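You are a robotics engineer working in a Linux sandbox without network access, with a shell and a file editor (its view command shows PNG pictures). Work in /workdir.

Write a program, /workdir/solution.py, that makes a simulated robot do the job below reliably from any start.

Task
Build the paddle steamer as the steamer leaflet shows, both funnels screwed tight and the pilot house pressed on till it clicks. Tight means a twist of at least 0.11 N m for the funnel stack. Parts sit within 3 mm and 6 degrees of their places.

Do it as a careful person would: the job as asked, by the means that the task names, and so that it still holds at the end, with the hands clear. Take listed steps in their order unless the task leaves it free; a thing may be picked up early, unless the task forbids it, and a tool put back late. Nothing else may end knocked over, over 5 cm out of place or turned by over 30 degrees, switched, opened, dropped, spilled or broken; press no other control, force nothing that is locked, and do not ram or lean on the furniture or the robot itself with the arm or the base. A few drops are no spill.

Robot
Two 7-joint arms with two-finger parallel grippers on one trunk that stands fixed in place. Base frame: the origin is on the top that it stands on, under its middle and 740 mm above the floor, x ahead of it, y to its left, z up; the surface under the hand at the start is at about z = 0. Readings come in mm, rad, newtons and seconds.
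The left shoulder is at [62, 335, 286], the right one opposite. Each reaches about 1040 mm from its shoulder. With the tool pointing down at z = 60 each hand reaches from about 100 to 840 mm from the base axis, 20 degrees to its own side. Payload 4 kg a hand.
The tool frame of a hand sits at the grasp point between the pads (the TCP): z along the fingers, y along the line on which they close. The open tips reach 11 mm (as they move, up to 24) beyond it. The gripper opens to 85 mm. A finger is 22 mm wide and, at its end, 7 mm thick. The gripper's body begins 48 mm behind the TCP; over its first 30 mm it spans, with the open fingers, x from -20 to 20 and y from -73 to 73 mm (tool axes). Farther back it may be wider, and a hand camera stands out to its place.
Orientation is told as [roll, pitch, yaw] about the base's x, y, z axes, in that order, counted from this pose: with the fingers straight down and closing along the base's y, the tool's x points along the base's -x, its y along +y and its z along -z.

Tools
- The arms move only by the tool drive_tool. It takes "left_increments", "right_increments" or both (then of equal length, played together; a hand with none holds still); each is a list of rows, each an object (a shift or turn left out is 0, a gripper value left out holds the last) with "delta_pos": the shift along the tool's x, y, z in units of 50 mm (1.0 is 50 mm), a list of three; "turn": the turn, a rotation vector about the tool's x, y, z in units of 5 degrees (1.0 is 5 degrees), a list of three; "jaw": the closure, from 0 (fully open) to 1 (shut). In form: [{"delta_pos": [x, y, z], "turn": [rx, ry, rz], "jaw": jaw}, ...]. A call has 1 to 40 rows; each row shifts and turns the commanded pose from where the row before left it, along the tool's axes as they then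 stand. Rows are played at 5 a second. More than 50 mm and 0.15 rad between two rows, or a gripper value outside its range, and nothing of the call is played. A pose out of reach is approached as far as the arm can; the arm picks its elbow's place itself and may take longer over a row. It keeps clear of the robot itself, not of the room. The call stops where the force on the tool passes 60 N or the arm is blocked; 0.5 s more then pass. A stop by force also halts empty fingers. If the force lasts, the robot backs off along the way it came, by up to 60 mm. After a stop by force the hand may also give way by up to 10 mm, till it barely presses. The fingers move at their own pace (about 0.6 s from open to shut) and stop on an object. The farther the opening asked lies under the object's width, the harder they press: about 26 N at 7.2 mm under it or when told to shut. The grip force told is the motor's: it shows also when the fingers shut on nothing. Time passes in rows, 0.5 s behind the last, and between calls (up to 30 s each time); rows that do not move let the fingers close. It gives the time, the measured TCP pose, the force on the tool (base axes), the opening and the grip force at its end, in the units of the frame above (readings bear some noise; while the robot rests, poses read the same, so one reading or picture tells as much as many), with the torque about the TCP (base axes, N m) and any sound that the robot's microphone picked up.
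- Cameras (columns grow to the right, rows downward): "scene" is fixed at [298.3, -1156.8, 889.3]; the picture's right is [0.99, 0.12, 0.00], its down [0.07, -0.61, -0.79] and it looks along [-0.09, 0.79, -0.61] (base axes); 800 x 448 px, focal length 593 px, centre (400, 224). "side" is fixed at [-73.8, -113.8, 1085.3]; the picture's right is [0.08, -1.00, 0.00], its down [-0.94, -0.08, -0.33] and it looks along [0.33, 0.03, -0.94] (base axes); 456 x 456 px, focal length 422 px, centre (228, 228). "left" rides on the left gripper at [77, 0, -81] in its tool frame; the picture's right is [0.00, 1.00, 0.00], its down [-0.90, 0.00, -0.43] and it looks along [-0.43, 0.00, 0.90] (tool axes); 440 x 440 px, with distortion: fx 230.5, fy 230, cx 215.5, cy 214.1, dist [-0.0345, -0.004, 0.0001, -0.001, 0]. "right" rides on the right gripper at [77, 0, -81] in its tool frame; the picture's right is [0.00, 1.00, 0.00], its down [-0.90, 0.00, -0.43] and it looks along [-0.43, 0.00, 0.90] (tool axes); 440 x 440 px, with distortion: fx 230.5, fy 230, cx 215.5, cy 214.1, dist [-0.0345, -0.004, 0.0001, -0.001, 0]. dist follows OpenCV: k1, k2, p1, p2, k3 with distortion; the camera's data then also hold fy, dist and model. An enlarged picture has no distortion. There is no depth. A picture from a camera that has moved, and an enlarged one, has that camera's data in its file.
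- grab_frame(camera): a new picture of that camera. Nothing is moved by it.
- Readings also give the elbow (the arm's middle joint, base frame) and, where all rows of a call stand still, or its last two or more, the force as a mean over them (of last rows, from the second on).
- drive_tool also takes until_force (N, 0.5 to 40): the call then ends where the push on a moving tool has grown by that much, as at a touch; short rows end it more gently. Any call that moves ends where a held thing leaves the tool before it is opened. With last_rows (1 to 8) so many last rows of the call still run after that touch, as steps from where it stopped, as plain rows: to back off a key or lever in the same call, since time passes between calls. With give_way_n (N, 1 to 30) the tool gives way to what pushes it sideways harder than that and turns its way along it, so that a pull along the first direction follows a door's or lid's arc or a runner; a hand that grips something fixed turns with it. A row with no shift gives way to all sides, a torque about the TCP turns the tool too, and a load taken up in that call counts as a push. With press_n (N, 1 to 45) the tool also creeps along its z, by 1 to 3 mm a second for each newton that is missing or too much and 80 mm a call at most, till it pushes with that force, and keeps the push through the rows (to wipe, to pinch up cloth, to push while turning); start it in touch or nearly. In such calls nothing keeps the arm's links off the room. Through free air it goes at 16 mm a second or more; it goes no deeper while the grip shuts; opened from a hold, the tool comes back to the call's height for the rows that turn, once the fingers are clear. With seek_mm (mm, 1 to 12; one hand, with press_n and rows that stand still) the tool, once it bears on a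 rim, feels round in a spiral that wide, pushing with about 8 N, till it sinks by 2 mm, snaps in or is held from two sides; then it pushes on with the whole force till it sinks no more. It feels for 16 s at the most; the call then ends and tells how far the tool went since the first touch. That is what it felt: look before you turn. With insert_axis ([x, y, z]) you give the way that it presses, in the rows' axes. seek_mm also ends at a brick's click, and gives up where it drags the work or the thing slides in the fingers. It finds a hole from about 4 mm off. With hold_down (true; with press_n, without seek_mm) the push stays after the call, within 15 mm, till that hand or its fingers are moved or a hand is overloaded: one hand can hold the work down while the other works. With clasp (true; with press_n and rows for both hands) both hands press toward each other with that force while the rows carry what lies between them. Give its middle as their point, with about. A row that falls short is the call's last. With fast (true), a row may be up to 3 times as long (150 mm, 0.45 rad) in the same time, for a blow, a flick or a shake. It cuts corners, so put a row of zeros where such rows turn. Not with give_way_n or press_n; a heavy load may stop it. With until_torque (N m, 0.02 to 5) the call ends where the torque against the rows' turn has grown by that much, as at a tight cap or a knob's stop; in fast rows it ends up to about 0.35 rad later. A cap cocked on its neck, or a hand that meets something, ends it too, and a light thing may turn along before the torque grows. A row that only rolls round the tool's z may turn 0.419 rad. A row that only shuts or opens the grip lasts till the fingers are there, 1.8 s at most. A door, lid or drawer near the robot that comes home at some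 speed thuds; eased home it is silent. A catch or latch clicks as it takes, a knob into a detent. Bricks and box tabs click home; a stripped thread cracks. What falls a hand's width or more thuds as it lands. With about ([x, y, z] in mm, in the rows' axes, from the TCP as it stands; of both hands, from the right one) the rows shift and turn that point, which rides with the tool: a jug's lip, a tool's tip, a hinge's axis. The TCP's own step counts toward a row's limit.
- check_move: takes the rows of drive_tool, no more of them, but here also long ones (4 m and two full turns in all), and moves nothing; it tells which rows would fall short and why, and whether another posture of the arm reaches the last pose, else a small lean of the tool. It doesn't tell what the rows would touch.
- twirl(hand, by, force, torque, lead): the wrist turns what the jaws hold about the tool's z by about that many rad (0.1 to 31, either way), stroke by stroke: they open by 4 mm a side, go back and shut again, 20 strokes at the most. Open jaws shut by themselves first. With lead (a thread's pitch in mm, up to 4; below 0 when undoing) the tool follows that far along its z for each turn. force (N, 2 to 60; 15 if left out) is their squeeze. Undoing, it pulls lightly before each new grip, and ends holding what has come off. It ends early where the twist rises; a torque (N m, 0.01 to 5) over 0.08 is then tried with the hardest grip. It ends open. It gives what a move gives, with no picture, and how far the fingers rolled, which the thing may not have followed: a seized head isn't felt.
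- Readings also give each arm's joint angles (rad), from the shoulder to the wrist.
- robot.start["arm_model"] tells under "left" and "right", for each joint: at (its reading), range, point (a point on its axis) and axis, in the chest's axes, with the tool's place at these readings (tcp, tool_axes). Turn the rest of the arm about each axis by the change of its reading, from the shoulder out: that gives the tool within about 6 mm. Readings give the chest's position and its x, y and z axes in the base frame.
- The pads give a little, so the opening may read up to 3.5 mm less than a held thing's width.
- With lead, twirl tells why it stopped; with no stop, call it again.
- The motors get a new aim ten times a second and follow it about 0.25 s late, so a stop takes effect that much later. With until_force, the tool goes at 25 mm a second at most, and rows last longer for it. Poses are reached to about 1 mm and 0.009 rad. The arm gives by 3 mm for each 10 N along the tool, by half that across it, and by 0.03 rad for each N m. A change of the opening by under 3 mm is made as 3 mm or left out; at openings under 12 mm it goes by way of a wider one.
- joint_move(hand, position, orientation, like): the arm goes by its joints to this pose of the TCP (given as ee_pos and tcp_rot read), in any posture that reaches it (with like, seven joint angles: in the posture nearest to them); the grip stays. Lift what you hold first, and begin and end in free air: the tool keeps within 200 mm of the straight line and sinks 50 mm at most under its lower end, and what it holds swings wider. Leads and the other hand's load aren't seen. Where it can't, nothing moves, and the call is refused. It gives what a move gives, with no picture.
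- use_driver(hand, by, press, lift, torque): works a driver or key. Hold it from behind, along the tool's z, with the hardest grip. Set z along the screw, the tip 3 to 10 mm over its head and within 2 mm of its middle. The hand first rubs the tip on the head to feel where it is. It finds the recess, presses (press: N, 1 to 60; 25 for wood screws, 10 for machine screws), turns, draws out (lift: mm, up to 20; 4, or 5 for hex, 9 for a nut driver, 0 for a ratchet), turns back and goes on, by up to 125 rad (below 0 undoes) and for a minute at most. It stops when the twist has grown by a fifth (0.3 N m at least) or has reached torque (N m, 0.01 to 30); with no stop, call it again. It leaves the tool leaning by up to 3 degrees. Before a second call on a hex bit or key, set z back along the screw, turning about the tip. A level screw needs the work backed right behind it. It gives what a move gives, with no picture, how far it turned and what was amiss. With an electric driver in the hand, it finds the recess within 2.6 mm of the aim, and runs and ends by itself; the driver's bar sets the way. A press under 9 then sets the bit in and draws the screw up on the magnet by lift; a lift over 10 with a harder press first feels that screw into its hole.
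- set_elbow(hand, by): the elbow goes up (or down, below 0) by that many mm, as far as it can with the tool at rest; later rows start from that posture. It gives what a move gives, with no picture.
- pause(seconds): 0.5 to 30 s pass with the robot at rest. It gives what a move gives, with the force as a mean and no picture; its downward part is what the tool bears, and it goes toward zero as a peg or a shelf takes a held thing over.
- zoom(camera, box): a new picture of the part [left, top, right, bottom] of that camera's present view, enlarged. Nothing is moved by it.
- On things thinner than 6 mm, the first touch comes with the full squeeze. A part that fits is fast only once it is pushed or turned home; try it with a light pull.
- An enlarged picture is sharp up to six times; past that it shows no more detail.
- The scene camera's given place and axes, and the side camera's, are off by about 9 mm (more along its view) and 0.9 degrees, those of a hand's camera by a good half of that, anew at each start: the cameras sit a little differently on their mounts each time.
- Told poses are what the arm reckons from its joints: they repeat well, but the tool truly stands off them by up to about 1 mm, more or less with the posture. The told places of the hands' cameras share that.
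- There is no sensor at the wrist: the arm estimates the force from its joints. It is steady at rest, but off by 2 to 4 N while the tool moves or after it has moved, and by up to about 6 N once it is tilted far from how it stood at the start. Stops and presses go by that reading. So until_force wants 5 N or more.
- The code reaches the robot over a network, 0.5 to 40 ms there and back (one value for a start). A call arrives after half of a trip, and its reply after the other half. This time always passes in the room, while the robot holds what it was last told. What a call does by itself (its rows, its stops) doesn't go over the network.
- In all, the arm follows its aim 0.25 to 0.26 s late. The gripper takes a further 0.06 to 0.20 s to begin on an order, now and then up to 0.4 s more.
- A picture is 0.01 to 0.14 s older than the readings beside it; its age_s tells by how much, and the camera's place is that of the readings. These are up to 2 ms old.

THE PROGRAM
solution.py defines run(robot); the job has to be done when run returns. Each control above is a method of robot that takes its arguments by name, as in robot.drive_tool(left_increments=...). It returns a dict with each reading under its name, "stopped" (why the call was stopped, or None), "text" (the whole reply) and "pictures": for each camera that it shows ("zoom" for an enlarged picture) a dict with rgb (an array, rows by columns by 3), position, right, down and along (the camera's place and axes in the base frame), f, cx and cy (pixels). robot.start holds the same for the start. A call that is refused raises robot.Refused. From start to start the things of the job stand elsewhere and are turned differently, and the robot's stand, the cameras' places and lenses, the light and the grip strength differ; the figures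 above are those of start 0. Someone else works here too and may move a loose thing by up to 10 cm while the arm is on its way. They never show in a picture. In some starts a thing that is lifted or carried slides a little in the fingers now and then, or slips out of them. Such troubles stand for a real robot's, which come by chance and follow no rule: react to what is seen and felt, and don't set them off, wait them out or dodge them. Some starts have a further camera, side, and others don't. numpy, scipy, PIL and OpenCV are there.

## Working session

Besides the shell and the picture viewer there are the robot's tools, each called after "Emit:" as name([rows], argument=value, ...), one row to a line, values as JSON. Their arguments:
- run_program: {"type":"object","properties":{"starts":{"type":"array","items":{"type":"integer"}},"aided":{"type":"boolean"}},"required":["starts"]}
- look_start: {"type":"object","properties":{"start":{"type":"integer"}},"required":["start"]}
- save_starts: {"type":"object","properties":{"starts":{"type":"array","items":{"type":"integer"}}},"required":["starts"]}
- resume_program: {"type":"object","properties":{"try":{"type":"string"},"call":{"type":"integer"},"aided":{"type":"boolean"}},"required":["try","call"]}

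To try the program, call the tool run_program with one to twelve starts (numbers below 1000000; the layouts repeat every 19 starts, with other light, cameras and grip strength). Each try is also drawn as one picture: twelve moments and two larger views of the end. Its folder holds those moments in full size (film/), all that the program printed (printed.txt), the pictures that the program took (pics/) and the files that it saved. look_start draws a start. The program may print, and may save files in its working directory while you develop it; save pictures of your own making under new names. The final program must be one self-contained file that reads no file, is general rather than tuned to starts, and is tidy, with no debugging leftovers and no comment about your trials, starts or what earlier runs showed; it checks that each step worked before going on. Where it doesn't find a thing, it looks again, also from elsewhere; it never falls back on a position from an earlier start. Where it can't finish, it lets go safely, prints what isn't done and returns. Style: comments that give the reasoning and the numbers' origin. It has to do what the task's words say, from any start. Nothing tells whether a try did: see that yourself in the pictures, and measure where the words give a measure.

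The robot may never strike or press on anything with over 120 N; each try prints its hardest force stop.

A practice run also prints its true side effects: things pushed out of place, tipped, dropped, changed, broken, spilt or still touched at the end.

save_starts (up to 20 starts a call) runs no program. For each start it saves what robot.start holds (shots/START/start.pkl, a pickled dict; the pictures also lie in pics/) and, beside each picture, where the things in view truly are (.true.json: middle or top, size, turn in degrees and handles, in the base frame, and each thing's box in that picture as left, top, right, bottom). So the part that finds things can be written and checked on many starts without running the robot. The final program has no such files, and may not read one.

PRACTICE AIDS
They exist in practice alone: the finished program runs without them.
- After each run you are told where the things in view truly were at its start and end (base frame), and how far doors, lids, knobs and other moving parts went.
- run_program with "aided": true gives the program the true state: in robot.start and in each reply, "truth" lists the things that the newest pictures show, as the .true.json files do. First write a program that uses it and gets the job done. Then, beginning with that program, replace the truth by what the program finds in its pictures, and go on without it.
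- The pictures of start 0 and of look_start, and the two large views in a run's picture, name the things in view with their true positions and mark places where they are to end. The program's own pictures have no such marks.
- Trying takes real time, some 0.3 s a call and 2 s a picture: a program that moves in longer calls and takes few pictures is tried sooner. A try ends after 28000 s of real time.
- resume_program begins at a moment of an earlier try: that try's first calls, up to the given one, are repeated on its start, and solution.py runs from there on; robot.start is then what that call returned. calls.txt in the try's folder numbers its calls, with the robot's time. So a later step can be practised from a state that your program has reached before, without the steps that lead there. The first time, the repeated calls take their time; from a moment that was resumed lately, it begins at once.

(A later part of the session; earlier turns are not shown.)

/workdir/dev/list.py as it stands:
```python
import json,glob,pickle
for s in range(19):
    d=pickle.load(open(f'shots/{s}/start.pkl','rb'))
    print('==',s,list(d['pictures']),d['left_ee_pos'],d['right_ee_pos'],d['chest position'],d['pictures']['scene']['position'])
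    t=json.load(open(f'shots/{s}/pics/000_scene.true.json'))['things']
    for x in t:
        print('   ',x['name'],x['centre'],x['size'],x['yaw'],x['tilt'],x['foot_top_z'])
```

View /workdir/v/scenes0.png

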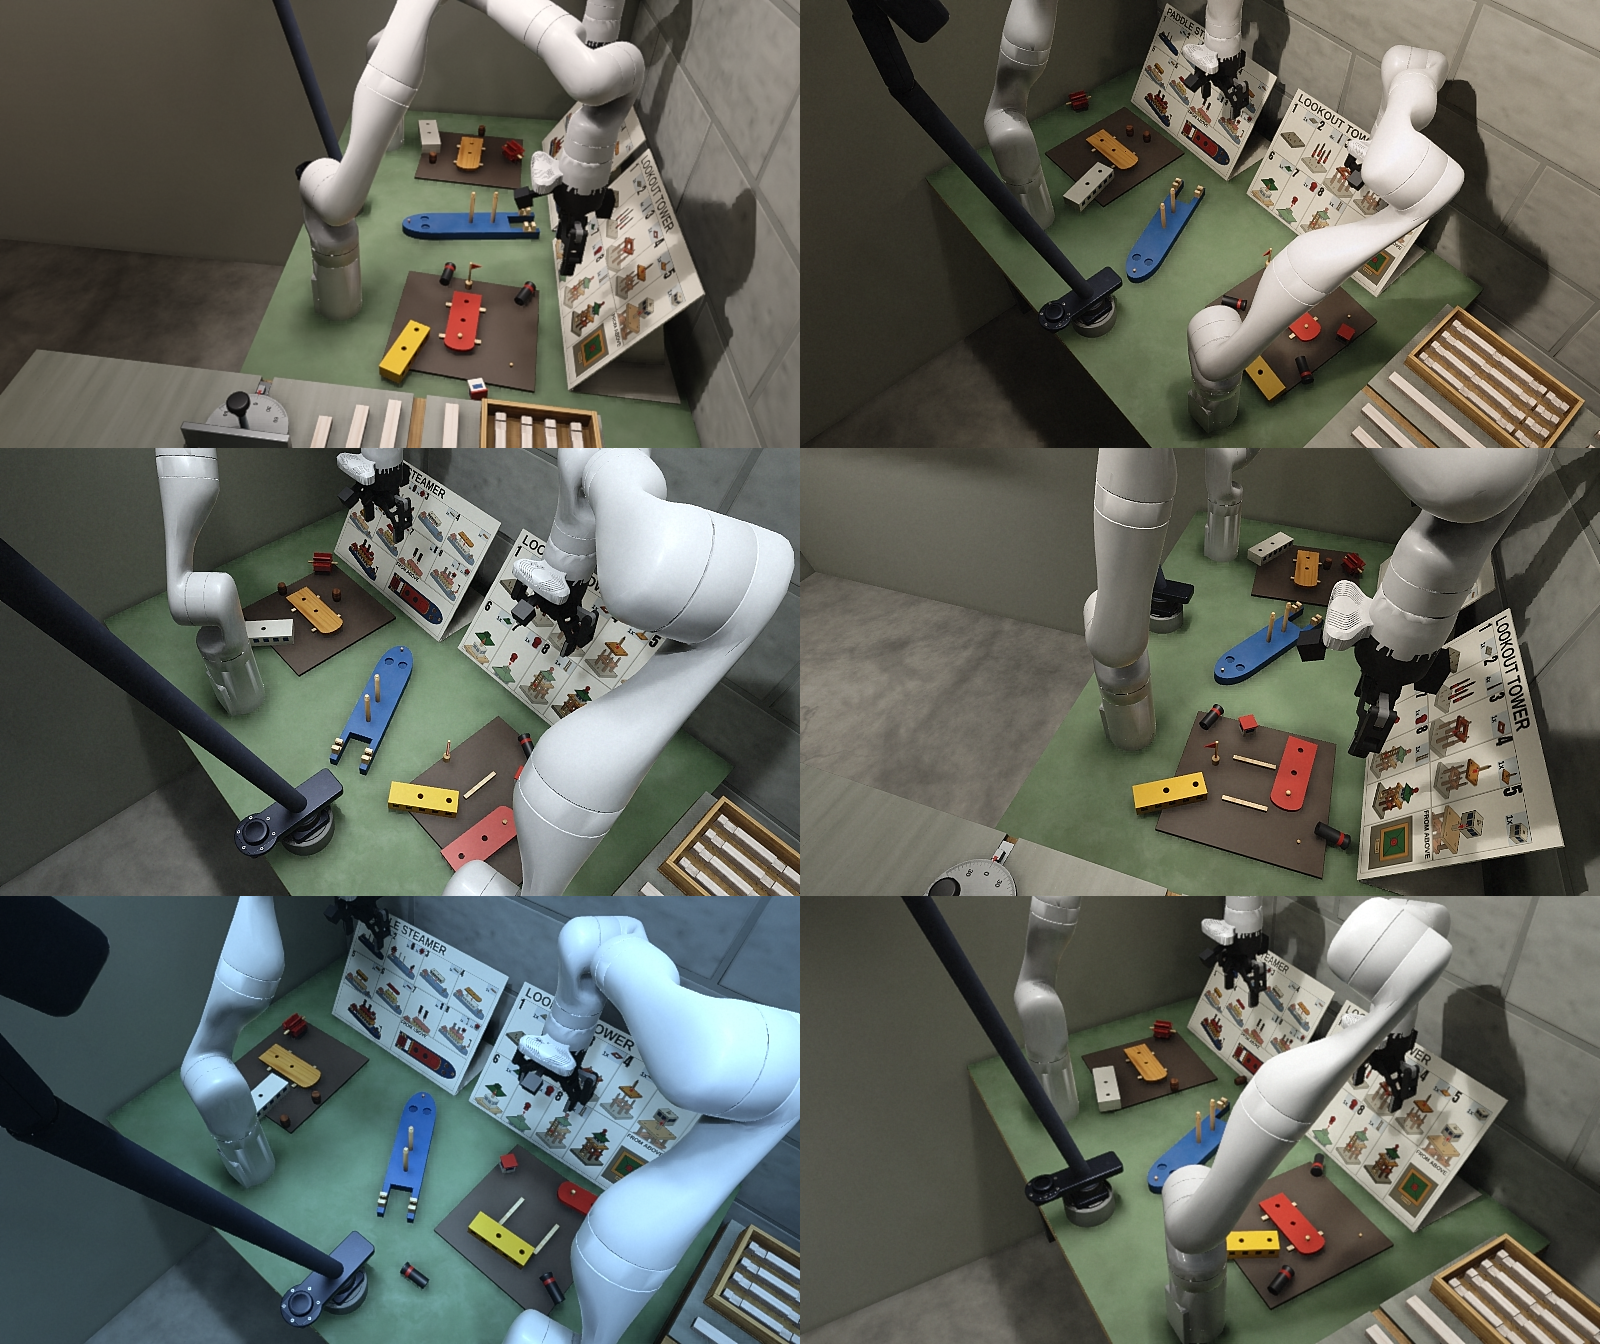

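```bash
cd /workdir; python3 dev/list.py | cut -c1-150 | tail -n +200 | grep -v -e leaflet -e notched
```

```text
    pilot house [384.0, -477.0, 24.0] [30.0, 30.0, 30.0] 18.0 0 [9.0, 39.0]
== 12 ['scene', 'right', 'left', 'side'] [376.1, -10.7, 268.6] [450.2, -498.3, 310.6] [-0.0, 0.1, 285.9] [  311.5 -1126.6   992.1]
    steamer hull [300.0, -44.0, 54.0] [320.0, 76.0, 108.0] -86.0 0 [0.0, 108.0]
    saloon block [187.0, 208.0, 24.0] [140.0, 52.0, 30.0] 159.0 0 [9.0, 39.0]
    promenade deck [308.0, 276.0, 21.0] [165.0, 60.0, 8.0] -92.0 0 [17.0, 25.0]
    berth block [220.0, -453.0, 22.0] [124.0, 42.0, 26.0] 113.0 0 [9.0, 35.0]
    steamer roof [362.0, -344.0, 23.0] [150.0, 56.0, 17.0] -3.0 10 [9.0, 37.0]
    paddle wheel [486.0, 263.0, 24.0] [48.0, 76.0, 48.0] 0.0 90 [0.0, 48.0]
    toy barrel [332.0, 155.0, 24.0] [22.0, 22.0, 30.0] 92.0 0 [9.0, 39.0]
    toy barrel [218.0, 292.0, 24.0] [22.0, 22.0, 30.0] -93.0 0 [9.0, 39.0]
    toy flagstaff [183.0, -283.0, 44.0] [31.0, 14.0, 70.0] -144.0 0 [9.0, 79.0]
    funnel stack [233.0, -259.0, 21.0] [26.0, 26.0, 53.0] -68.0 87 [2.0, 39.0]
    funnel stack [318.0, -482.0, 21.0] [26.0, 26.0, 53.0] 12.0 87 [1.0, 40.0]
    pilot house [378.0, -525.0, 14.0] [30.0, 30.0, 30.0] 125.0 86 [-2.0, 30.0]
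== 13 ['scene', 'right', 'left', 'side'] [479.5, 255.5, 245.6] [448.3, -103.4, 287.8] [-0.1, -0.2, 285.9] [-327.2 -868.4  905.4]
    steamer hull [314.0, 134.0, 54.0] [320.0, 76.0, 108.0] -128.0 0 [0.0, 108.0]
    saloon block [180.0, 448.0, 24.0] [140.0, 52.0, 30.0] 50.0 0 [9.0, 39.0]
    promenade deck [296.0, 450.0, 21.0] [165.0, 60.0, 8.0] -79.0 0 [17.0, 25.0]
    berth block [184.0, -325.0, 22.0] [124.0, 42.0, 26.0] 60.0 9 [0.0, 43.0]
    steamer roof [309.0, -235.0, 26.0] [150.0, 56.0, 17.0] -80.0 0 [17.0, 34.0]
    paddle wheel [433.0, 362.0, 33.0] [48.0, 76.0, 48.0] -39.0 0 [9.0, 57.0]
    toy barrel [197.0, 321.0, 24.0] [22.0, 22.0, 30.0] -30.0 0 [9.0, 39.0]
    toy barrel [482.0, 483.0, 15.0] [22.0, 22.0, 30.0] -93.0 180 [0.0, 30.0]
    toy flagstaff [386.0, -99.0, 44.0] [31.0, 14.0, 70.0] -141.0 0 [9.0, 79.0]
    funnel stack [423.0, -145.0, 21.0] [26.0, 26.0, 53.0] -81.0 88 [7.0, 35.0]
    funnel stack [488.0, -270.0, 12.0] [26.0, 26.0, 53.0] -5.0 87 [-7.0, 30.0]
    pilot house [375.0, -238.0, 24.0] [30.0, 30.0, 30.0] -80.0 0 [9.0, 39.0]
    fittings board [313.0, -230.0, 9.0] [260.0, 280.0, 17.0] -80.0 0 [0.0, 17.0]
    deck board [300.0, 454.0, 9.0] [260.0, 280.0, 17.0] -79.0 0 [0.0, 17.0]
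== 14 ['scene', 'right', 'left', 'side'] [375.8, 16.3, 269.9] [504.3, -421.7, 280.2] [-0.1, 0.1, 285.7] [  415.6 -1101.5  1082.3]
    steamer hull [295.0, -8.0, 54.0] [320.0, 76.0, 108.0] 36.0 0 [0.0, 108.0]
    saloon block [180.0, 198.0, 23.0] [140.0, 52.0, 30.0] 147.0 7 [0.0, 47.0]
    promenade deck [320.0, 287.0, 21.0] [165.0, 60.0, 8.0] -89.0 0 [17.0, 25.0]
    berth block [178.0, -406.0, 21.0] [124.0, 42.0, 26.0] -124.0 8 [0.0, 41.0]
    steamer roof [315.0, -426.0, 25.0] [150.0, 56.0, 17.0] 81.0 6 [8.0, 41.0]
    paddle wheel [416.0, 289.0, 33.0] [48.0, 76.0, 48.0] -104.0 0 [9.0, 57.0]
    toy barrel [252.0, 313.0, 24.0] [22.0, 22.0, 30.0] 60.0 0 [9.0, 39.0]
    toy barrel [319.0, 129.0, 11.0] [22.0, 22.0, 30.0] -180.0 90 [-5.0, 27.0]
    toy flagstaff [335.0, -251.0, 44.0] [31.0, 14.0, 70.0] -38.0 0 [9.0, 79.0]
    funnel stack [242.0, -244.0, 21.0] [26.0, 26.0, 53.0] 50.0 86 [6.0, 35.0]
    funnel stack [405.0, -587.0, 12.0] [26.0, 26.0, 53.0] -85.0 87 [-7.0, 30.0]
    pilot house [452.0, -382.0, 24.0] [30.0, 30.0, 30.0] -111.0 0 [9.0, 39.0]
    fittings board [327.0, -366.0, 9.0] [260.0, 280.0, 17.0] -87.0 0 [0.0, 17.0]
== 15 ['scene', 'right', 'left', 'side'] [215.8, 632.2, 288.4] [376.6, 1.1, 310.9] [-0.0, 0.0, 285.8] [-352.6 -619.2 1176.9]
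    steamer hull [303.0, 165.0, 54.0] [320.0, 76.0, 108.0] 32.0 0 [0.0, 108.0]
    saloon block [174.0, 492.0, 24.0] [140.0, 52.0, 30.0] 145.0 7 [0.0, 48.0]
    promenade deck [310.0, 509.0, 21.0] [165.0, 60.0, 8.0] -90.0 0 [17.0, 25.0]
    berth block [179.0, -188.0, 22.0] [124.0, 42.0, 26.0] -70.0 0 [9.0, 35.0]
    steamer roof [331.0, -304.0, 20.0] [150.0, 56.0, 17.0] -98.0 6 [4.0, 37.0]
    paddle wheel [411.0, 592.0, 33.0] [48.0, 76.0, 48.0] -90.0 0 [9.0, 57.0]
    toy barrel [381.0, 467.0, 24.0] [22.0, 22.0, 30.0] 101.0 0 [9.0, 39.0]
    toy barrel [390.0, 415.0, 24.0] [22.0, 22.0, 30.0] -99.0 0 [9.0, 39.0]
    toy flagstaff [446.0, -196.0, 44.0] [31.0, 14.0, 70.0] 31.0 0 [9.0, 79.0]
    funnel stack [277.0, -103.0, 21.0] [26.0, 26.0, 53.0] -112.0 88 [7.0, 35.0]
    funnel stack [474.0, -304.0, 17.0] [26.0, 26.0, 53.0] -22.0 77 [-2.0, 35.0]
    pilot house [254.0, -174.0, 24.0] [30.0, 30.0, 30.0] -24.0 0 [9.0, 39.0]
    deck board [315.0, 512.0, 9.0] [260.0, 280.0, 17.0] -90.0 0 [0.0, 17.0]
    fittings board [319.0, -203.0, 9.0] [260.0, 280.0, 17.0] -91.0 0 [0.0, 17.0]
== 16 ['scene', 'right', 'left', 'side'] [503.3, 374.4, 341.8] [374.5, -38.0, 352.8] [-0.2, -0.1, 285.6] [ 184.  -679.5  701. ]
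    steamer hull [288.0, 149.0, 54.0] [320.0, 76.0, 108.0] 28.0 0 [0.0, 108.0]
    saloon block [181.0, 462.0, 24.0] [140.0, 52.0, 30.0] 17.0 7 [0.0, 47.0]
    promenade deck [320.0, 458.0, 21.0] [165.0, 60.0, 8.0] -90.0 0 [17.0, 25.0]
    berth block [179.0, -185.0, 22.0] [124.0, 42.0, 26.0] -3.0 0 [9.0, 35.0]
    steamer roof [294.0, -26.0, 18.0] [150.0, 56.0, 17.0] 18.0 0 [9.0, 26.0]
    paddle wheel [460.0, 550.0, 33.0] [48.0, 76.0, 48.0] 167.0 0 [9.0, 57.0]
    toy barrel [452.0, 463.0, 24.0] [22.0, 22.0, 30.0] -57.0 0 [9.0, 39.0]
    toy barrel [257.0, 372.0, 24.0] [22.0, 22.0, 30.0] -42.0 0 [9.0, 39.0]
    toy flagstaff [356.0, -310.0, 35.0] [31.0, 14.0, 70.0] 41.0 0 [0.0, 70.0]
    funnel stack [266.0, -158.0, 21.0] [26.0, 26.0, 53.0] -98.0 87 [2.0, 39.0]
    funnel stack [371.0, -250.0, 21.0] [26.0, 26.0, 53.0] -49.0 87 [2.0, 39.0]
    pilot house [452.0, -69.0, 24.0] [30.0, 30.0, 30.0] -178.0 0 [9.0, 39.0]
    fittings board [317.0, -151.0, 9.0] [260.0, 280.0, 17.0] -88.0 0 [0.0, 17.0]
    deck board [325.0, 460.0, 9.0] [260.0, 280.0, 17.0] -90.0 0 [0.0, 17.0]
== 17 ['scene', 'right', 'left', 'side'] [441.5, 128.2, 320.1] [460.5, -289.4, 307.6] [0.1, -0.1, 285.8] [-438.  -878.5  913.3]
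    steamer hull [272.0, -48.0, 54.0] [320.0, 76.0, 108.0] 119.0 0 [0.0, 108.0]
    saloon block [184.0, 199.0, 24.0] [140.0, 52.0, 30.0] 27.0 0 [9.0, 39.0]
    promenade deck [308.0, 274.0, 21.0] [165.0, 60.0, 8.0] -89.0 0 [17.0, 25.0]
    berth block [191.0, -377.0, 22.0] [124.0, 42.0, 26.0] 147.0 0 [9.0, 35.0]
    steamer roof [400.0, -377.0, 18.0] [150.0, 56.0, 17.0] 9.0 0 [9.0, 26.0]
    paddle wheel [377.0, 396.0, 33.0] [48.0, 76.0, 48.0] 179.0 0 [9.0, 57.0]
    toy barrel [293.0, 444.0, 11.0] [22.0, 22.0, 30.0] 178.0 90 [-2.0, 24.0]
    toy barrel [442.0, 283.0, 24.0] [22.0, 22.0, 30.0] -170.0 0 [9.0, 39.0]
    toy flagstaff [383.0, -258.0, 44.0] [31.0, 14.0, 70.0] -96.0 0 [9.0, 79.0]
    funnel stack [449.0, -197.0, 12.0] [26.0, 26.0, 53.0] -103.0 87 [-7.0, 30.0]
    funnel stack [341.0, -259.0, 20.0] [26.0, 26.0, 53.0] -156.0 87 [3.0, 37.0]
    pilot house [390.0, -454.0, 24.0] [30.0, 30.0, 30.0] 7.0 0 [9.0, 39.0]
    fittings board [319.0, -378.0, 9.0] [260.0, 280.0, 17.0] -94.0 0 [0.0, 17.0]
    deck board [313.0, 277.0, 9.0] [260.0, 280.0, 17.0] -89.0 0 [0.0, 17.0]
== 18 ['scene', 'right', 'left', 'side'] [480.4, 254.4, 257.0] [447.6, -106.9, 252.2] [0.1, 0.1, 285.7] [ 274.5 -699.5  690.5]
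    steamer hull [275.0, 140.0, 54.0] [320.0, 76.0, 108.0] -29.0 0 [0.0, 108.0]
    saloon block [216.0, 595.0, 24.0] [140.0, 52.0, 30.0] 157.0 0 [9.0, 39.0]
    promenade deck [326.0, 493.0, 21.0] [165.0, 60.0, 8.0] -97.0 0 [17.0, 25.0]
    berth block [210.0, -285.0, 22.0] [124.0, 42.0, 26.0] 64.0 0 [9.0, 35.0]
    steamer roof [323.0, -279.0, 23.0] [150.0, 56.0, 17.0] -68.0 6 [6.0, 39.0]
    paddle wheel [439.0, 539.0, 33.0] [48.0, 76.0, 48.0] -12.0 0 [9.0, 57.0]
    toy barrel [220.0, 361.0, 11.0] [22.0, 22.0, 30.0] 173.0 90 [-5.0, 27.0]
    toy barrel [491.0, 379.0, 11.0] [22.0, 22.0, 30.0] -87.0 90 [-4.0, 26.0]
    toy flagstaff [287.0, -97.0, 44.0] [31.0, 14.0, 70.0] 23.0 0 [9.0, 79.0]
    funnel stack [266.0, -153.0, 21.0] [26.0, 26.0, 53.0] -136.0 88 [7.0, 35.0]
    funnel stack [222.0, -92.0, 21.0] [26.0, 26.0, 53.0] 34.0 88 [7.0, 35.0]
    pilot house [360.0, -90.0, 24.0] [30.0, 30.0, 30.0] -26.0 0 [9.0, 39.0]
    fittings board [327.0, -201.0, 9.0] [260.0, 280.0, 17.0] -93.0 0 [0.0, 17.0]
    deck board [331.0, 495.0, 9.0] [260.0, 280.0, 17.0] -97.0 0 [0.0, 17.0]
```

View /workdir/v/scenes1.png

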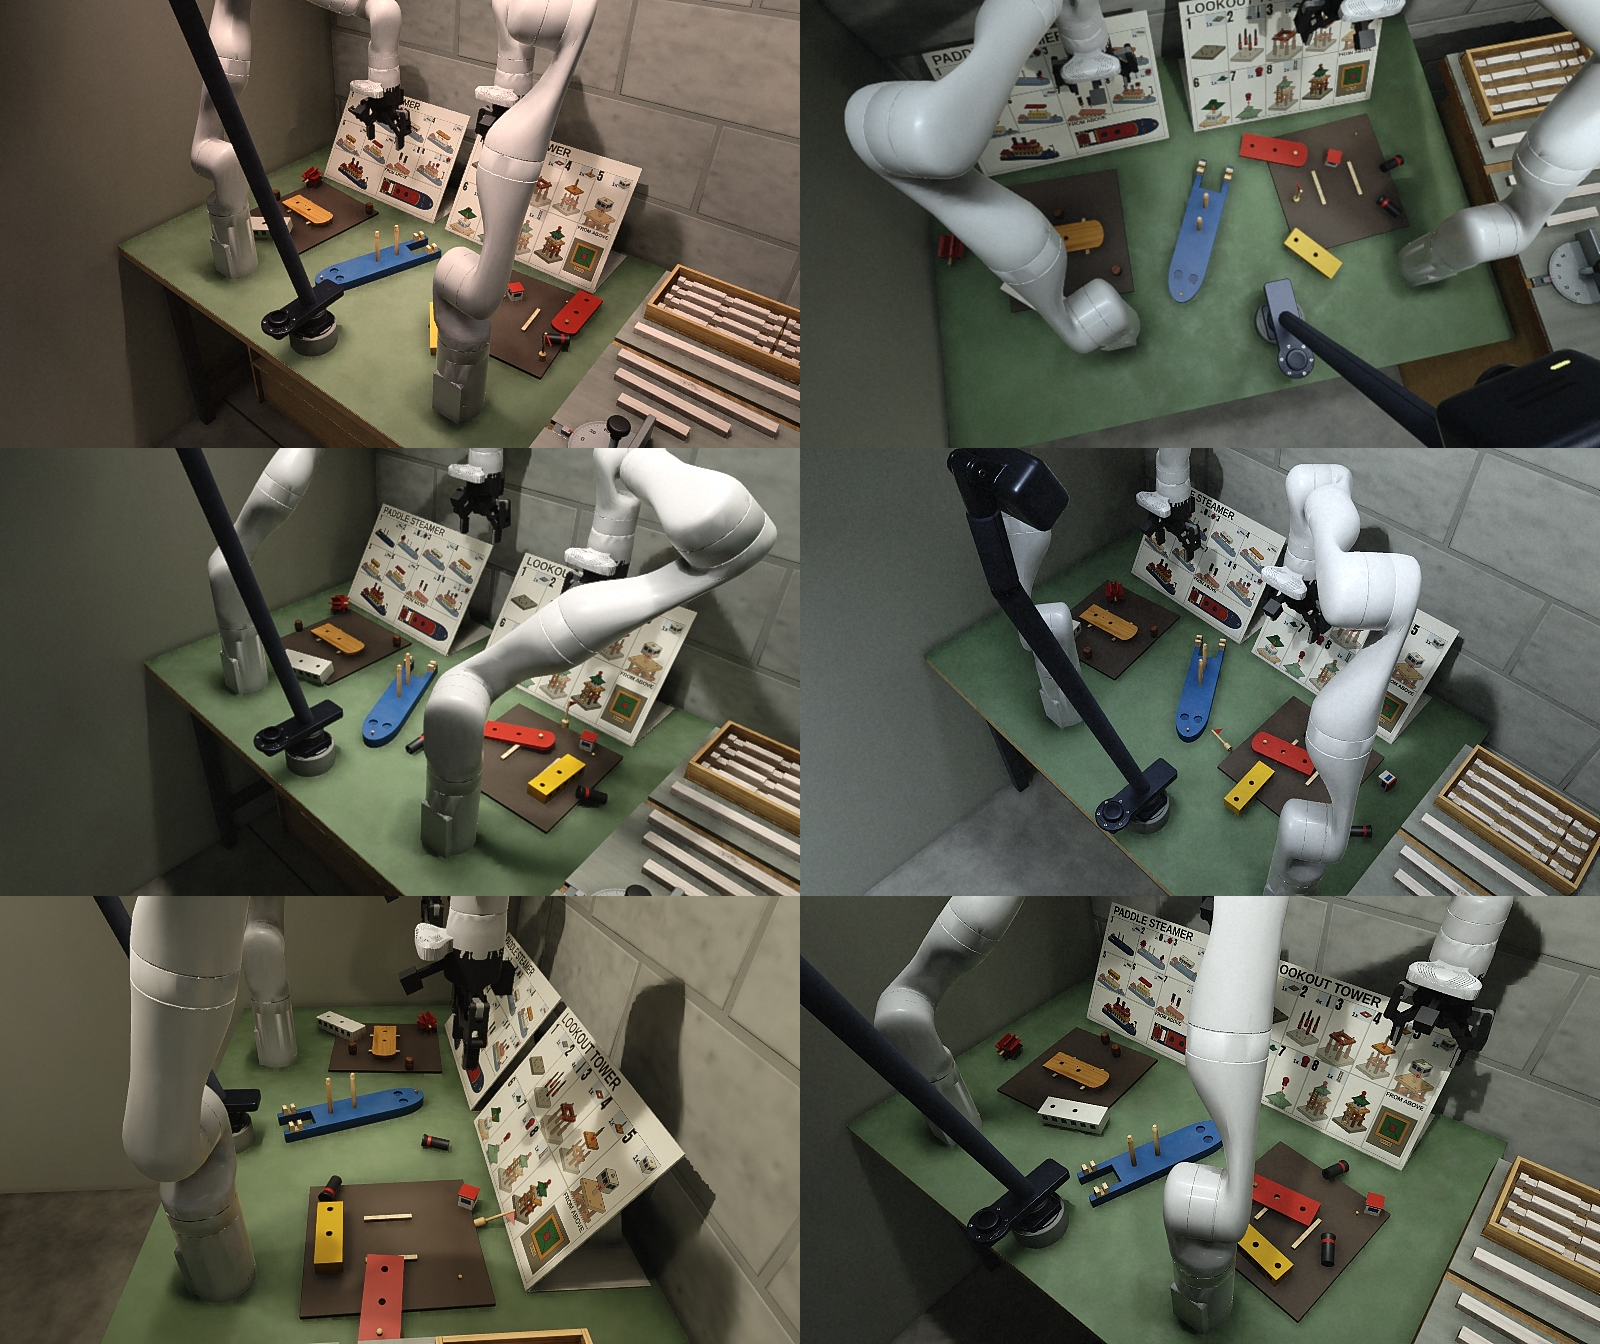

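View /workdir/v/scenes2.png

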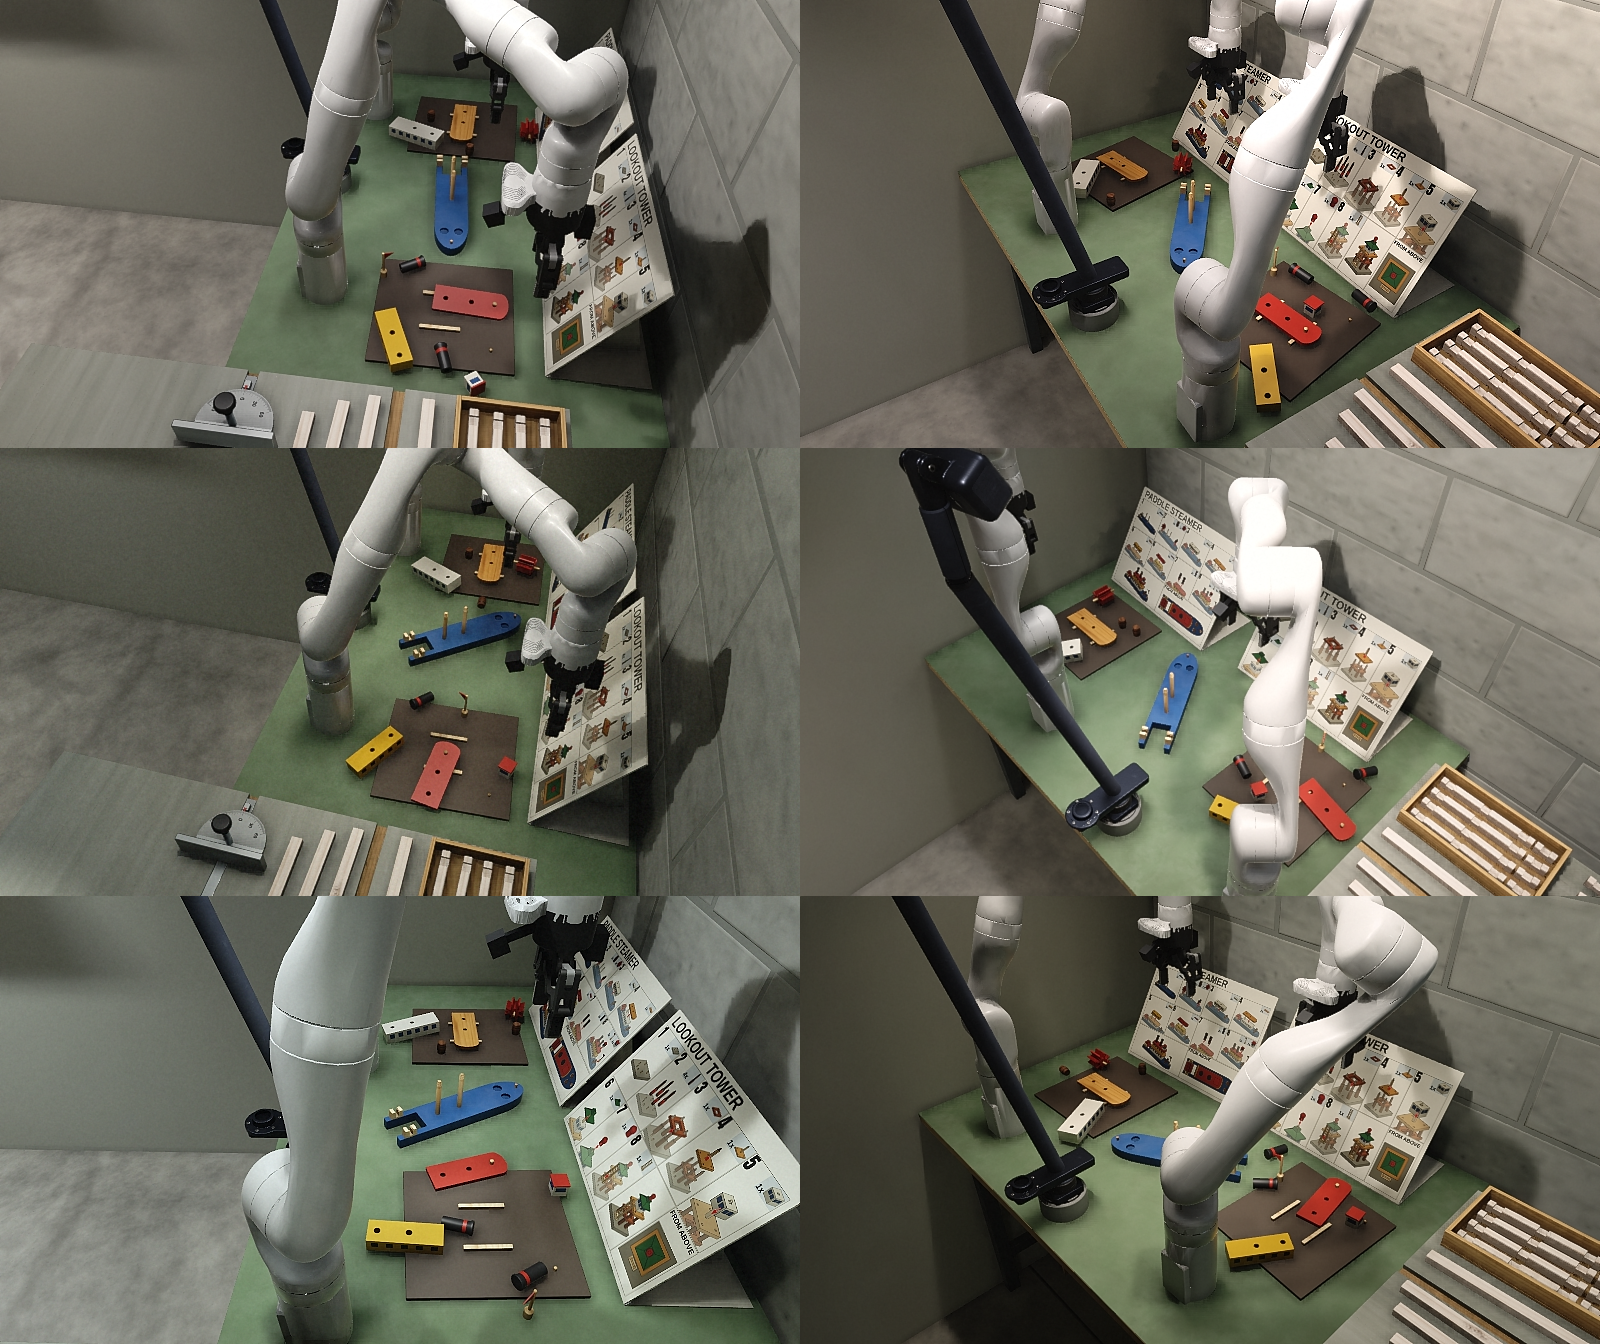

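```bash
cd /workdir; cat > dev/base0.py <<'E'
import numpy as np, pickle, time
from scipy.spatial.transform import Rotation as Rot
R0=np.diag([-1.,1,-1])
def rpy2R(r): return Rot.from_euler('xyz',r).as_matrix()@R0
def R2rpy(R): return Rot.from_matrix(R@R0.T).as_euler('xyz')
class Bot:
    def __init__(s,robot):
        s.r=robot; s.last=dict(robot.start); s.n=0
    def call(s,name,**k):
        t=time.time()
        o=getattr(s.r,name)(**k)
        for a,b in o.items():
            if a!='pictures': s.last[a]=b
        print(name,'->',list(o.get('pictures',{}) or {}),o.get('stopped'),'t',o.get('t'),'real %.1f'%(time.time()-t))
        return o
    def pose(s,h): return np.array(s.last[h+'_ee_pos'],float),rpy2R(s.last[h+'_tcp_rot'])
    def rows(s,h,p,R,jaw=None,step=45,ang=0.13):
        p0,Ra=s.pose(h); rv=Rot.from_matrix(Ra.T@R).as_rotvec()
        n=int(max(1,np.ceil(np.linalg.norm(p-p0)/step),np.ceil(np.linalg.norm(rv)/ang)))
        out=[];Rc=Ra
        for i in range(n):
            row={'delta_pos':list(map(float,Rc.T@(p-p0)/n/50)),'turn':list(map(float,np.degrees(rv)/n/5))}
            if jaw is not None: row['jaw']=jaw
            out.append(row); Rc=Rc@Rot.from_rotvec(rv/n).as_matrix()
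        return out
    def go(s,h,p,R,jaw=None,**k):
        o=s.call('drive_tool',**{h+'_increments':s.rows(h,np.array(p,float),R,jaw)},**k)
        print('   at',s.last[h+'_ee_pos'],s.last[h+'_tcp_rot'],s.last[h+'_joint angles'])
        return o
E
cat dev/base0.py > solution.py; cat >> solution.py <<'E'
def run(robot):
    b=Bot(robot)
    T={t['name']:t for t in robot.start['truth']}
    print(robot.start['truth'])
    y=T['steamer leaflet']['centre'][1]
    o=b.go('left',[440,y,300],rpy2R([0,-0.5,0]),jaw=0)
    print(o['text'])
    o=b.go('left',[450,y,290],rpy2R([0,-0.45,0]),jaw=0)
    o=b.call('grab_frame',camera='left')
    print(o['text'])
    o=b.call('zoom',camera='left',box=[60,0,380,320])
    print(o['text'],{k:(v if k!='rgb' else v.shape) for k,v in o['pictures']['zoom'].items()})
    for bx in ([60,20,220,180],[220,20,380,180],[60,160,220,320],[220,160,380,320]):
        o=b.call('zoom',camera='left',box=bx)
    o=b.call('zoom',camera='scene',box=[380,100,580,400])
    print(o['text'],{k:(v if k!='rgb' else v.shape) for k,v in o['pictures']['zoom'].items()})
    o=b.call('zoom',camera='scene',box=[380,180,560,260])
    print(o['text'],{k:(v if k!='rgb' else v.shape) for k,v in o['pictures']['zoom'].items()})
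E
```

```text
(no output)
```

Emit:
run_program(starts=[0], aided=true)

```text
start 0: the program ran to its end; ended at 2 s after 10 calls; force stops 0; side effects: none; picture: runs/002_start0/film.png
truly, at the start (base frame, mm): steamer hull middle [313.0, -46.0, 54.0], turned -171.0 degrees; saloon block middle [179.0, 346.0, 24.0], turned -79.0 degrees; promenade deck middle [300.0, 271.0, 21.0], turned -93.0 degrees; berth block middle [211.0, -451.0, 22.0], turned -110.0 degrees; steamer roof middle [313.0, -361.0, 26.0], turned -95.0 degrees; paddle wheel middle [419.0, 279.0, 33.0], turned 34.0 degrees; toy barrel middle [330.0, 400.0, 24.0], turned -171.0 degrees; toy barrel middle [201.0, 228.0, 24.0], turned -26.0 degrees; toy flagstaff middle [328.0, -252.0, 44.0], turned -172.0 degrees; funnel stack middle [274.0, -229.0, 20.0], turned 165.0 degrees; funnel stack middle [436.0, -267.0, 21.0], turned 160.0 degrees; pilot house middle [346.0, -515.0, 14.0], turned -161.0 degrees; tower leaflet middle [604.0, -275.0, 133.0], turned -90.0 degrees; steamer leaflet middle [604.0, 185.0, 133.0], turned -90.0 degrees; fittings board middle [319.0, -357.0, 9.0], turned -95.0 degrees; long notched log middle [477.0, -751.0, 145.0], turned -90.0 degrees
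truly, at the end (base frame, mm): steamer hull middle [313.0, -46.0, 54.0], turned -171.0 degrees; saloon block middle [179.0, 346.0, 24.0], turned -79.0 degrees; promenade deck middle [300.0, 271.0, 21.0], turned -93.0 degrees; berth block middle [211.0, -451.0, 22.0], turned -110.0 degrees; steamer roof middle [313.0, -361.0, 26.0], turned -95.0 degrees; paddle wheel middle [419.0, 279.0, 33.0], turned 34.0 degrees; toy barrel middle [330.0, 400.0, 24.0], turned -171.0 degrees; toy barrel middle [201.0, 228.0, 24.0], turned -26.0 degrees; toy flagstaff middle [328.0, -252.0, 44.0], turned -172.0 degrees; funnel stack middle [274.0, -229.0, 20.0], turned 165.0 degrees; funnel stack middle [436.0, -267.0, 21.0], turned 160.0 degrees; pilot house middle [346.0, -515.0, 14.0], turned -161.0 degrees; tower leaflet middle [604.0, -275.0, 133.0], turned -90.0 degrees; steamer leaflet middle [604.0, 185.0, 133.0], turned -90.0 degrees; fittings board middle [319.0, -357.0, 9.0], turned -95.0 degrees; deck board middle [305.0, 274.0, 9.0], turned -93.0 degrees
ntre': [319.0, -357.0, 9.0], 'size': [260.0, 280.0, 17.0], 'yaw': -95.0, 'tilt': 0, 'foot_top_z': [0.0, 17.0]}, {'name': 'long notched log', 'centre': [477.0, -751.0, 145.0], 'size': [190.0, 14.0, 20.0], 'yaw': -90.0, 'tilt': 0, 'foot_top_z': [135.0, 155.0]}]
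drive_tool -> [] None t 1.5 real 1.0
   at [439.6, 185.0, 299.9] [0.0, -0.506, -0.002] [0.148, -0.021, -0.398, 2.037, 0.38, 0.719, 2.358]
t: 1.5
left_ee_pos: [439.6, 185.0, 299.9]
left_tcp_rot: [0.0, -0.506, -0.002]
left_force: [-2.1, 2.2, 0.9]
left_moment: [-0.26, -0.2, -0.28]
left_finger_gap: 85.1
left_finger_force: 0.0
left_joint angles: [0.148, -0.021, -0.398, 2.037, 0.38, 0.719, 2.358]
left_elbow: [50.1, 337.1, 706.2]
right_ee_pos: [466.0, -394.0, 247.8]
right_tcp_rot: [0.0, 0.002, 0.0]
right_force: [1.1, -1.5, -0.9]
right_moment: [0.22, 0.15, 0.0]
right_finger_gap: 85.1
right_finger_force: 0.1
right_joint angles: [0.71, 0.579, 1.372, 1.723, -0.583, 1.337, -2.363]
right_elbow: [245.1, -183.9, 635.1]
left joints allow a turn about the tool's z of: [0.698, -5.411]
chest position: [-0.1, -0.0, 285.9]
chest axes: [[1.0, 0.0001, 0.0], [-0.0001, 1.0, 0.0], [0.0, 0.0, 1.0]]
drive_tool -> [] None t 2.2 real 0.5
   at [449.8, 185.3, 290.5] [0.003, -0.443, 0.004] [0.141, 0.044, -0.384, 1.979, 0.346, 0.764, 2.407]
grab_frame -> ['left'] None t None real 1.3
taken
zoom -> ['zoom'] None t None real 0.4
1.29 times; it has an f, cx and cy of its own {'position': array([345.6, 185.9, 331.4]), 'right': array([-0.0042,  1.    ,  0.0025]), 'down': array([0.6309, 0.0008, 0.7758]), 'along': array([ 0.7758,  0.0048, -0.6309]), 'f': 297.1, 'cx': 212.4, 'cy': 297.5, 'age_s': 0.035, 'rgb': (440, 440, 3)}
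zoom -> ['zoom'] None t None real 0.5
zoom -> ['zoom'] None t None real 0.4
zoom -> ['zoom'] None t None real 0.5
zoom -> ['zoom'] None t None real 0.5
zoom -> ['zoom'] None t None real 0.7
1.49 times; it has an f, cx and cy of its own {'position': array([  298.3, -1156.8,   889.3]), 'right': array([0.9932, 0.1168, 0.    ]), 'down': array([ 0.0713, -0.6063, -0.792 ]), 'along': array([-0.0925,  0.7866, -0.6105]), 'f': 886.0, 'cx': 280.5, 'cy': 185.2, 'age_s': 0.036, 'rgb': (448, 800, 3)}
zoom -> ['zoom'] None t None real 0.6
4.44 times; it has an f, cx and cy of its own {'position': array([  298.3, -1156.8,   889.3]), 'right': array([0.9932, 0.1168, 0.    ]), 'down': array([ 0.0713, -0.6063, -0.792 ]), 'along': array([-0.0925,  0.7866, -0.6105]), 'f': 2637.0, 'cx': 88.9, 'cy': 241.8, 'age_s': 0.033, 'rgb': (448, 800, 3)}
```

```bash
cd /workdir; ls -R runs/002_start0 | head -60; cat runs/002_start0/calls.txt; python3 -c "
from PIL import Image
import glob
f=sorted(glob.glob('runs/002_start0/pics/*.png'));print(f)
"
```

```text
runs/002_start0:
calls.txt
film
film.png
pics
printed.txt
solution.py

runs/002_start0/film:
00_0s.png
01_0s.png
02_0s.png
03_0s.png
04_0s.png
05_0s.png
06_2s.png
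07_2s.png
08_2s.png
09_2s.png
10_2s.png
11_2s.png

runs/002_start0/pics:
000_left.json
000_left.png
000_right.json
000_right.png
000_scene.json
000_scene.png
000_side.json
000_side.png
003_left.json
003_left.png
004_zoom.json
004_zoom.png
005_zoom.json
005_zoom.png
006_zoom.json
006_zoom.png
007_zoom.json
007_zoom.png
008_zoom.json
008_zoom.png
009_zoom.json
009_zoom.png
010_zoom.json
010_zoom.png
1 1.5 s drive_tool
2 2.2 s drive_tool
3 2.2 s grab_frame
4 2.2 s zoom
5 2.3 s zoom
6 2.3 s zoom
7 2.3 s zoom
8 2.3 s zoom
9 2.4 s zoom
10 2.4 s zoom
['runs/002_start0/pics/000_left.png', 'runs/002_start0/pics/000_right.png', 'runs/002_start0/pics/000_scene.png', 'runs/002_start0/pics/000_side.png', 'runs/002_start0/pics/003_left.png', 'runs/002_start0/pics/004_zoom.png', 'runs/002_start0/pics/005_zoom.png', 'runs/002_start0/pics/006_zoom.png', 'runs/002_start0/pics/007_zoom.png', 'runs/002_start0/pics/008_zoom.png', 'runs/002_start0/pics/009_zoom.png', 'runs/002_start0/pics/010_zoom.png']
```

```bash
cd /workdir; cat > dev/mont.py <<'E'
import sys
from PIL import Image
out=sys.argv[1]; cols=int(sys.argv[2]); sc=float(sys.argv[3]); fs=sys.argv[4:]
ims=[Image.open(f).convert('RGB') for f in fs]
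ims=[i.resize((int(i.width*sc),int(i.height*sc)),Image.LANCZOS) for i in ims]
w=max(i.width for i in ims);h=max(i.height for i in ims)
im=Image.new('RGB',(w*cols,h*((len(ims)+cols-1)//cols)))
for k,i in enumerate(ims): im.paste(i,((k%cols)*w,(k//cols)*h))
im.save(out)
E
P=runs/002_start0/pics; python3 dev/mont.py v/a.png 3 1 $P/003_left.png $P/00[45678]_zoom.png
```

```text
(no output)
```

View /workdir/v/a.png

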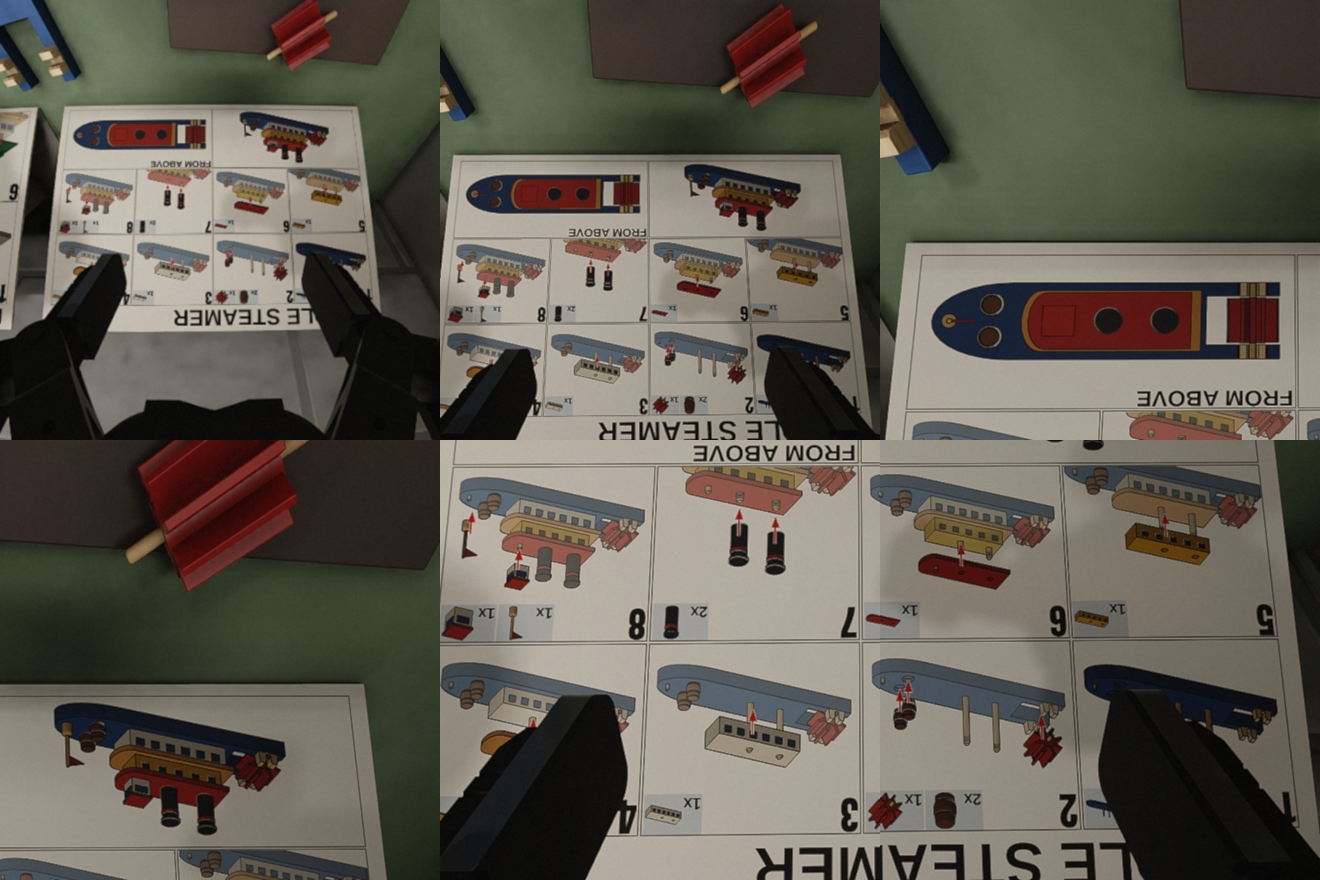

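View /workdir/runs/002_start0/pics/010_zoom.png

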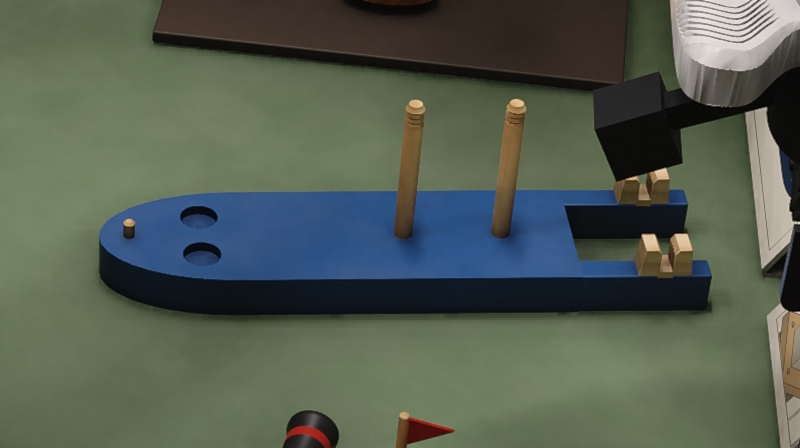

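```bash
cd /workdir; cat dev/base0.py > solution.py; cat >> solution.py <<'E'
def proj(c,P):
    d=np.array(P,float)-c['position']; z=d@c['along']
    return np.array([c['cx']+c['f']*(d@c['right'])/z,c['cy']+c['f']*(d@c['down'])/z])
def run(robot):
    b=Bot(robot)
    o=b.go('left',[440,185,300],rpy2R([0,-0.5,0]),jaw=1)
    o=b.go('left',[430,185,310],rpy2R([0,-0.62,0]),jaw=1)
    o=b.call('grab_frame',camera='left')
    o=b.go('left',[450,185,290],rpy2R([0,-0.45,0]),jaw=0)
    o=b.call('grab_frame',camera='left')
    for (x,y) in [(100,200),(175,200),(250,200),(325,200),(175,270),(252,270),(110,135),(170,135),(260,135),(305,135)]:
        b.call('zoom',camera='left',box=[x-42,y-42,x+42,y+42])
    o=b.go('left',[450,60,300],rpy2R([0,-0.45,0]),jaw=0)
    o=b.call('grab_frame',camera='left')
    b.call('zoom',camera='left',box=[170,220,270,320])
    o=b.go('left',[450,310,300],rpy2R([0,-0.45,0]),jaw=0)
    o=b.call('grab_frame',camera='left')
    b.call('zoom',camera='left',box=[170,220,270,320])
E
```

```text
(no output)
```

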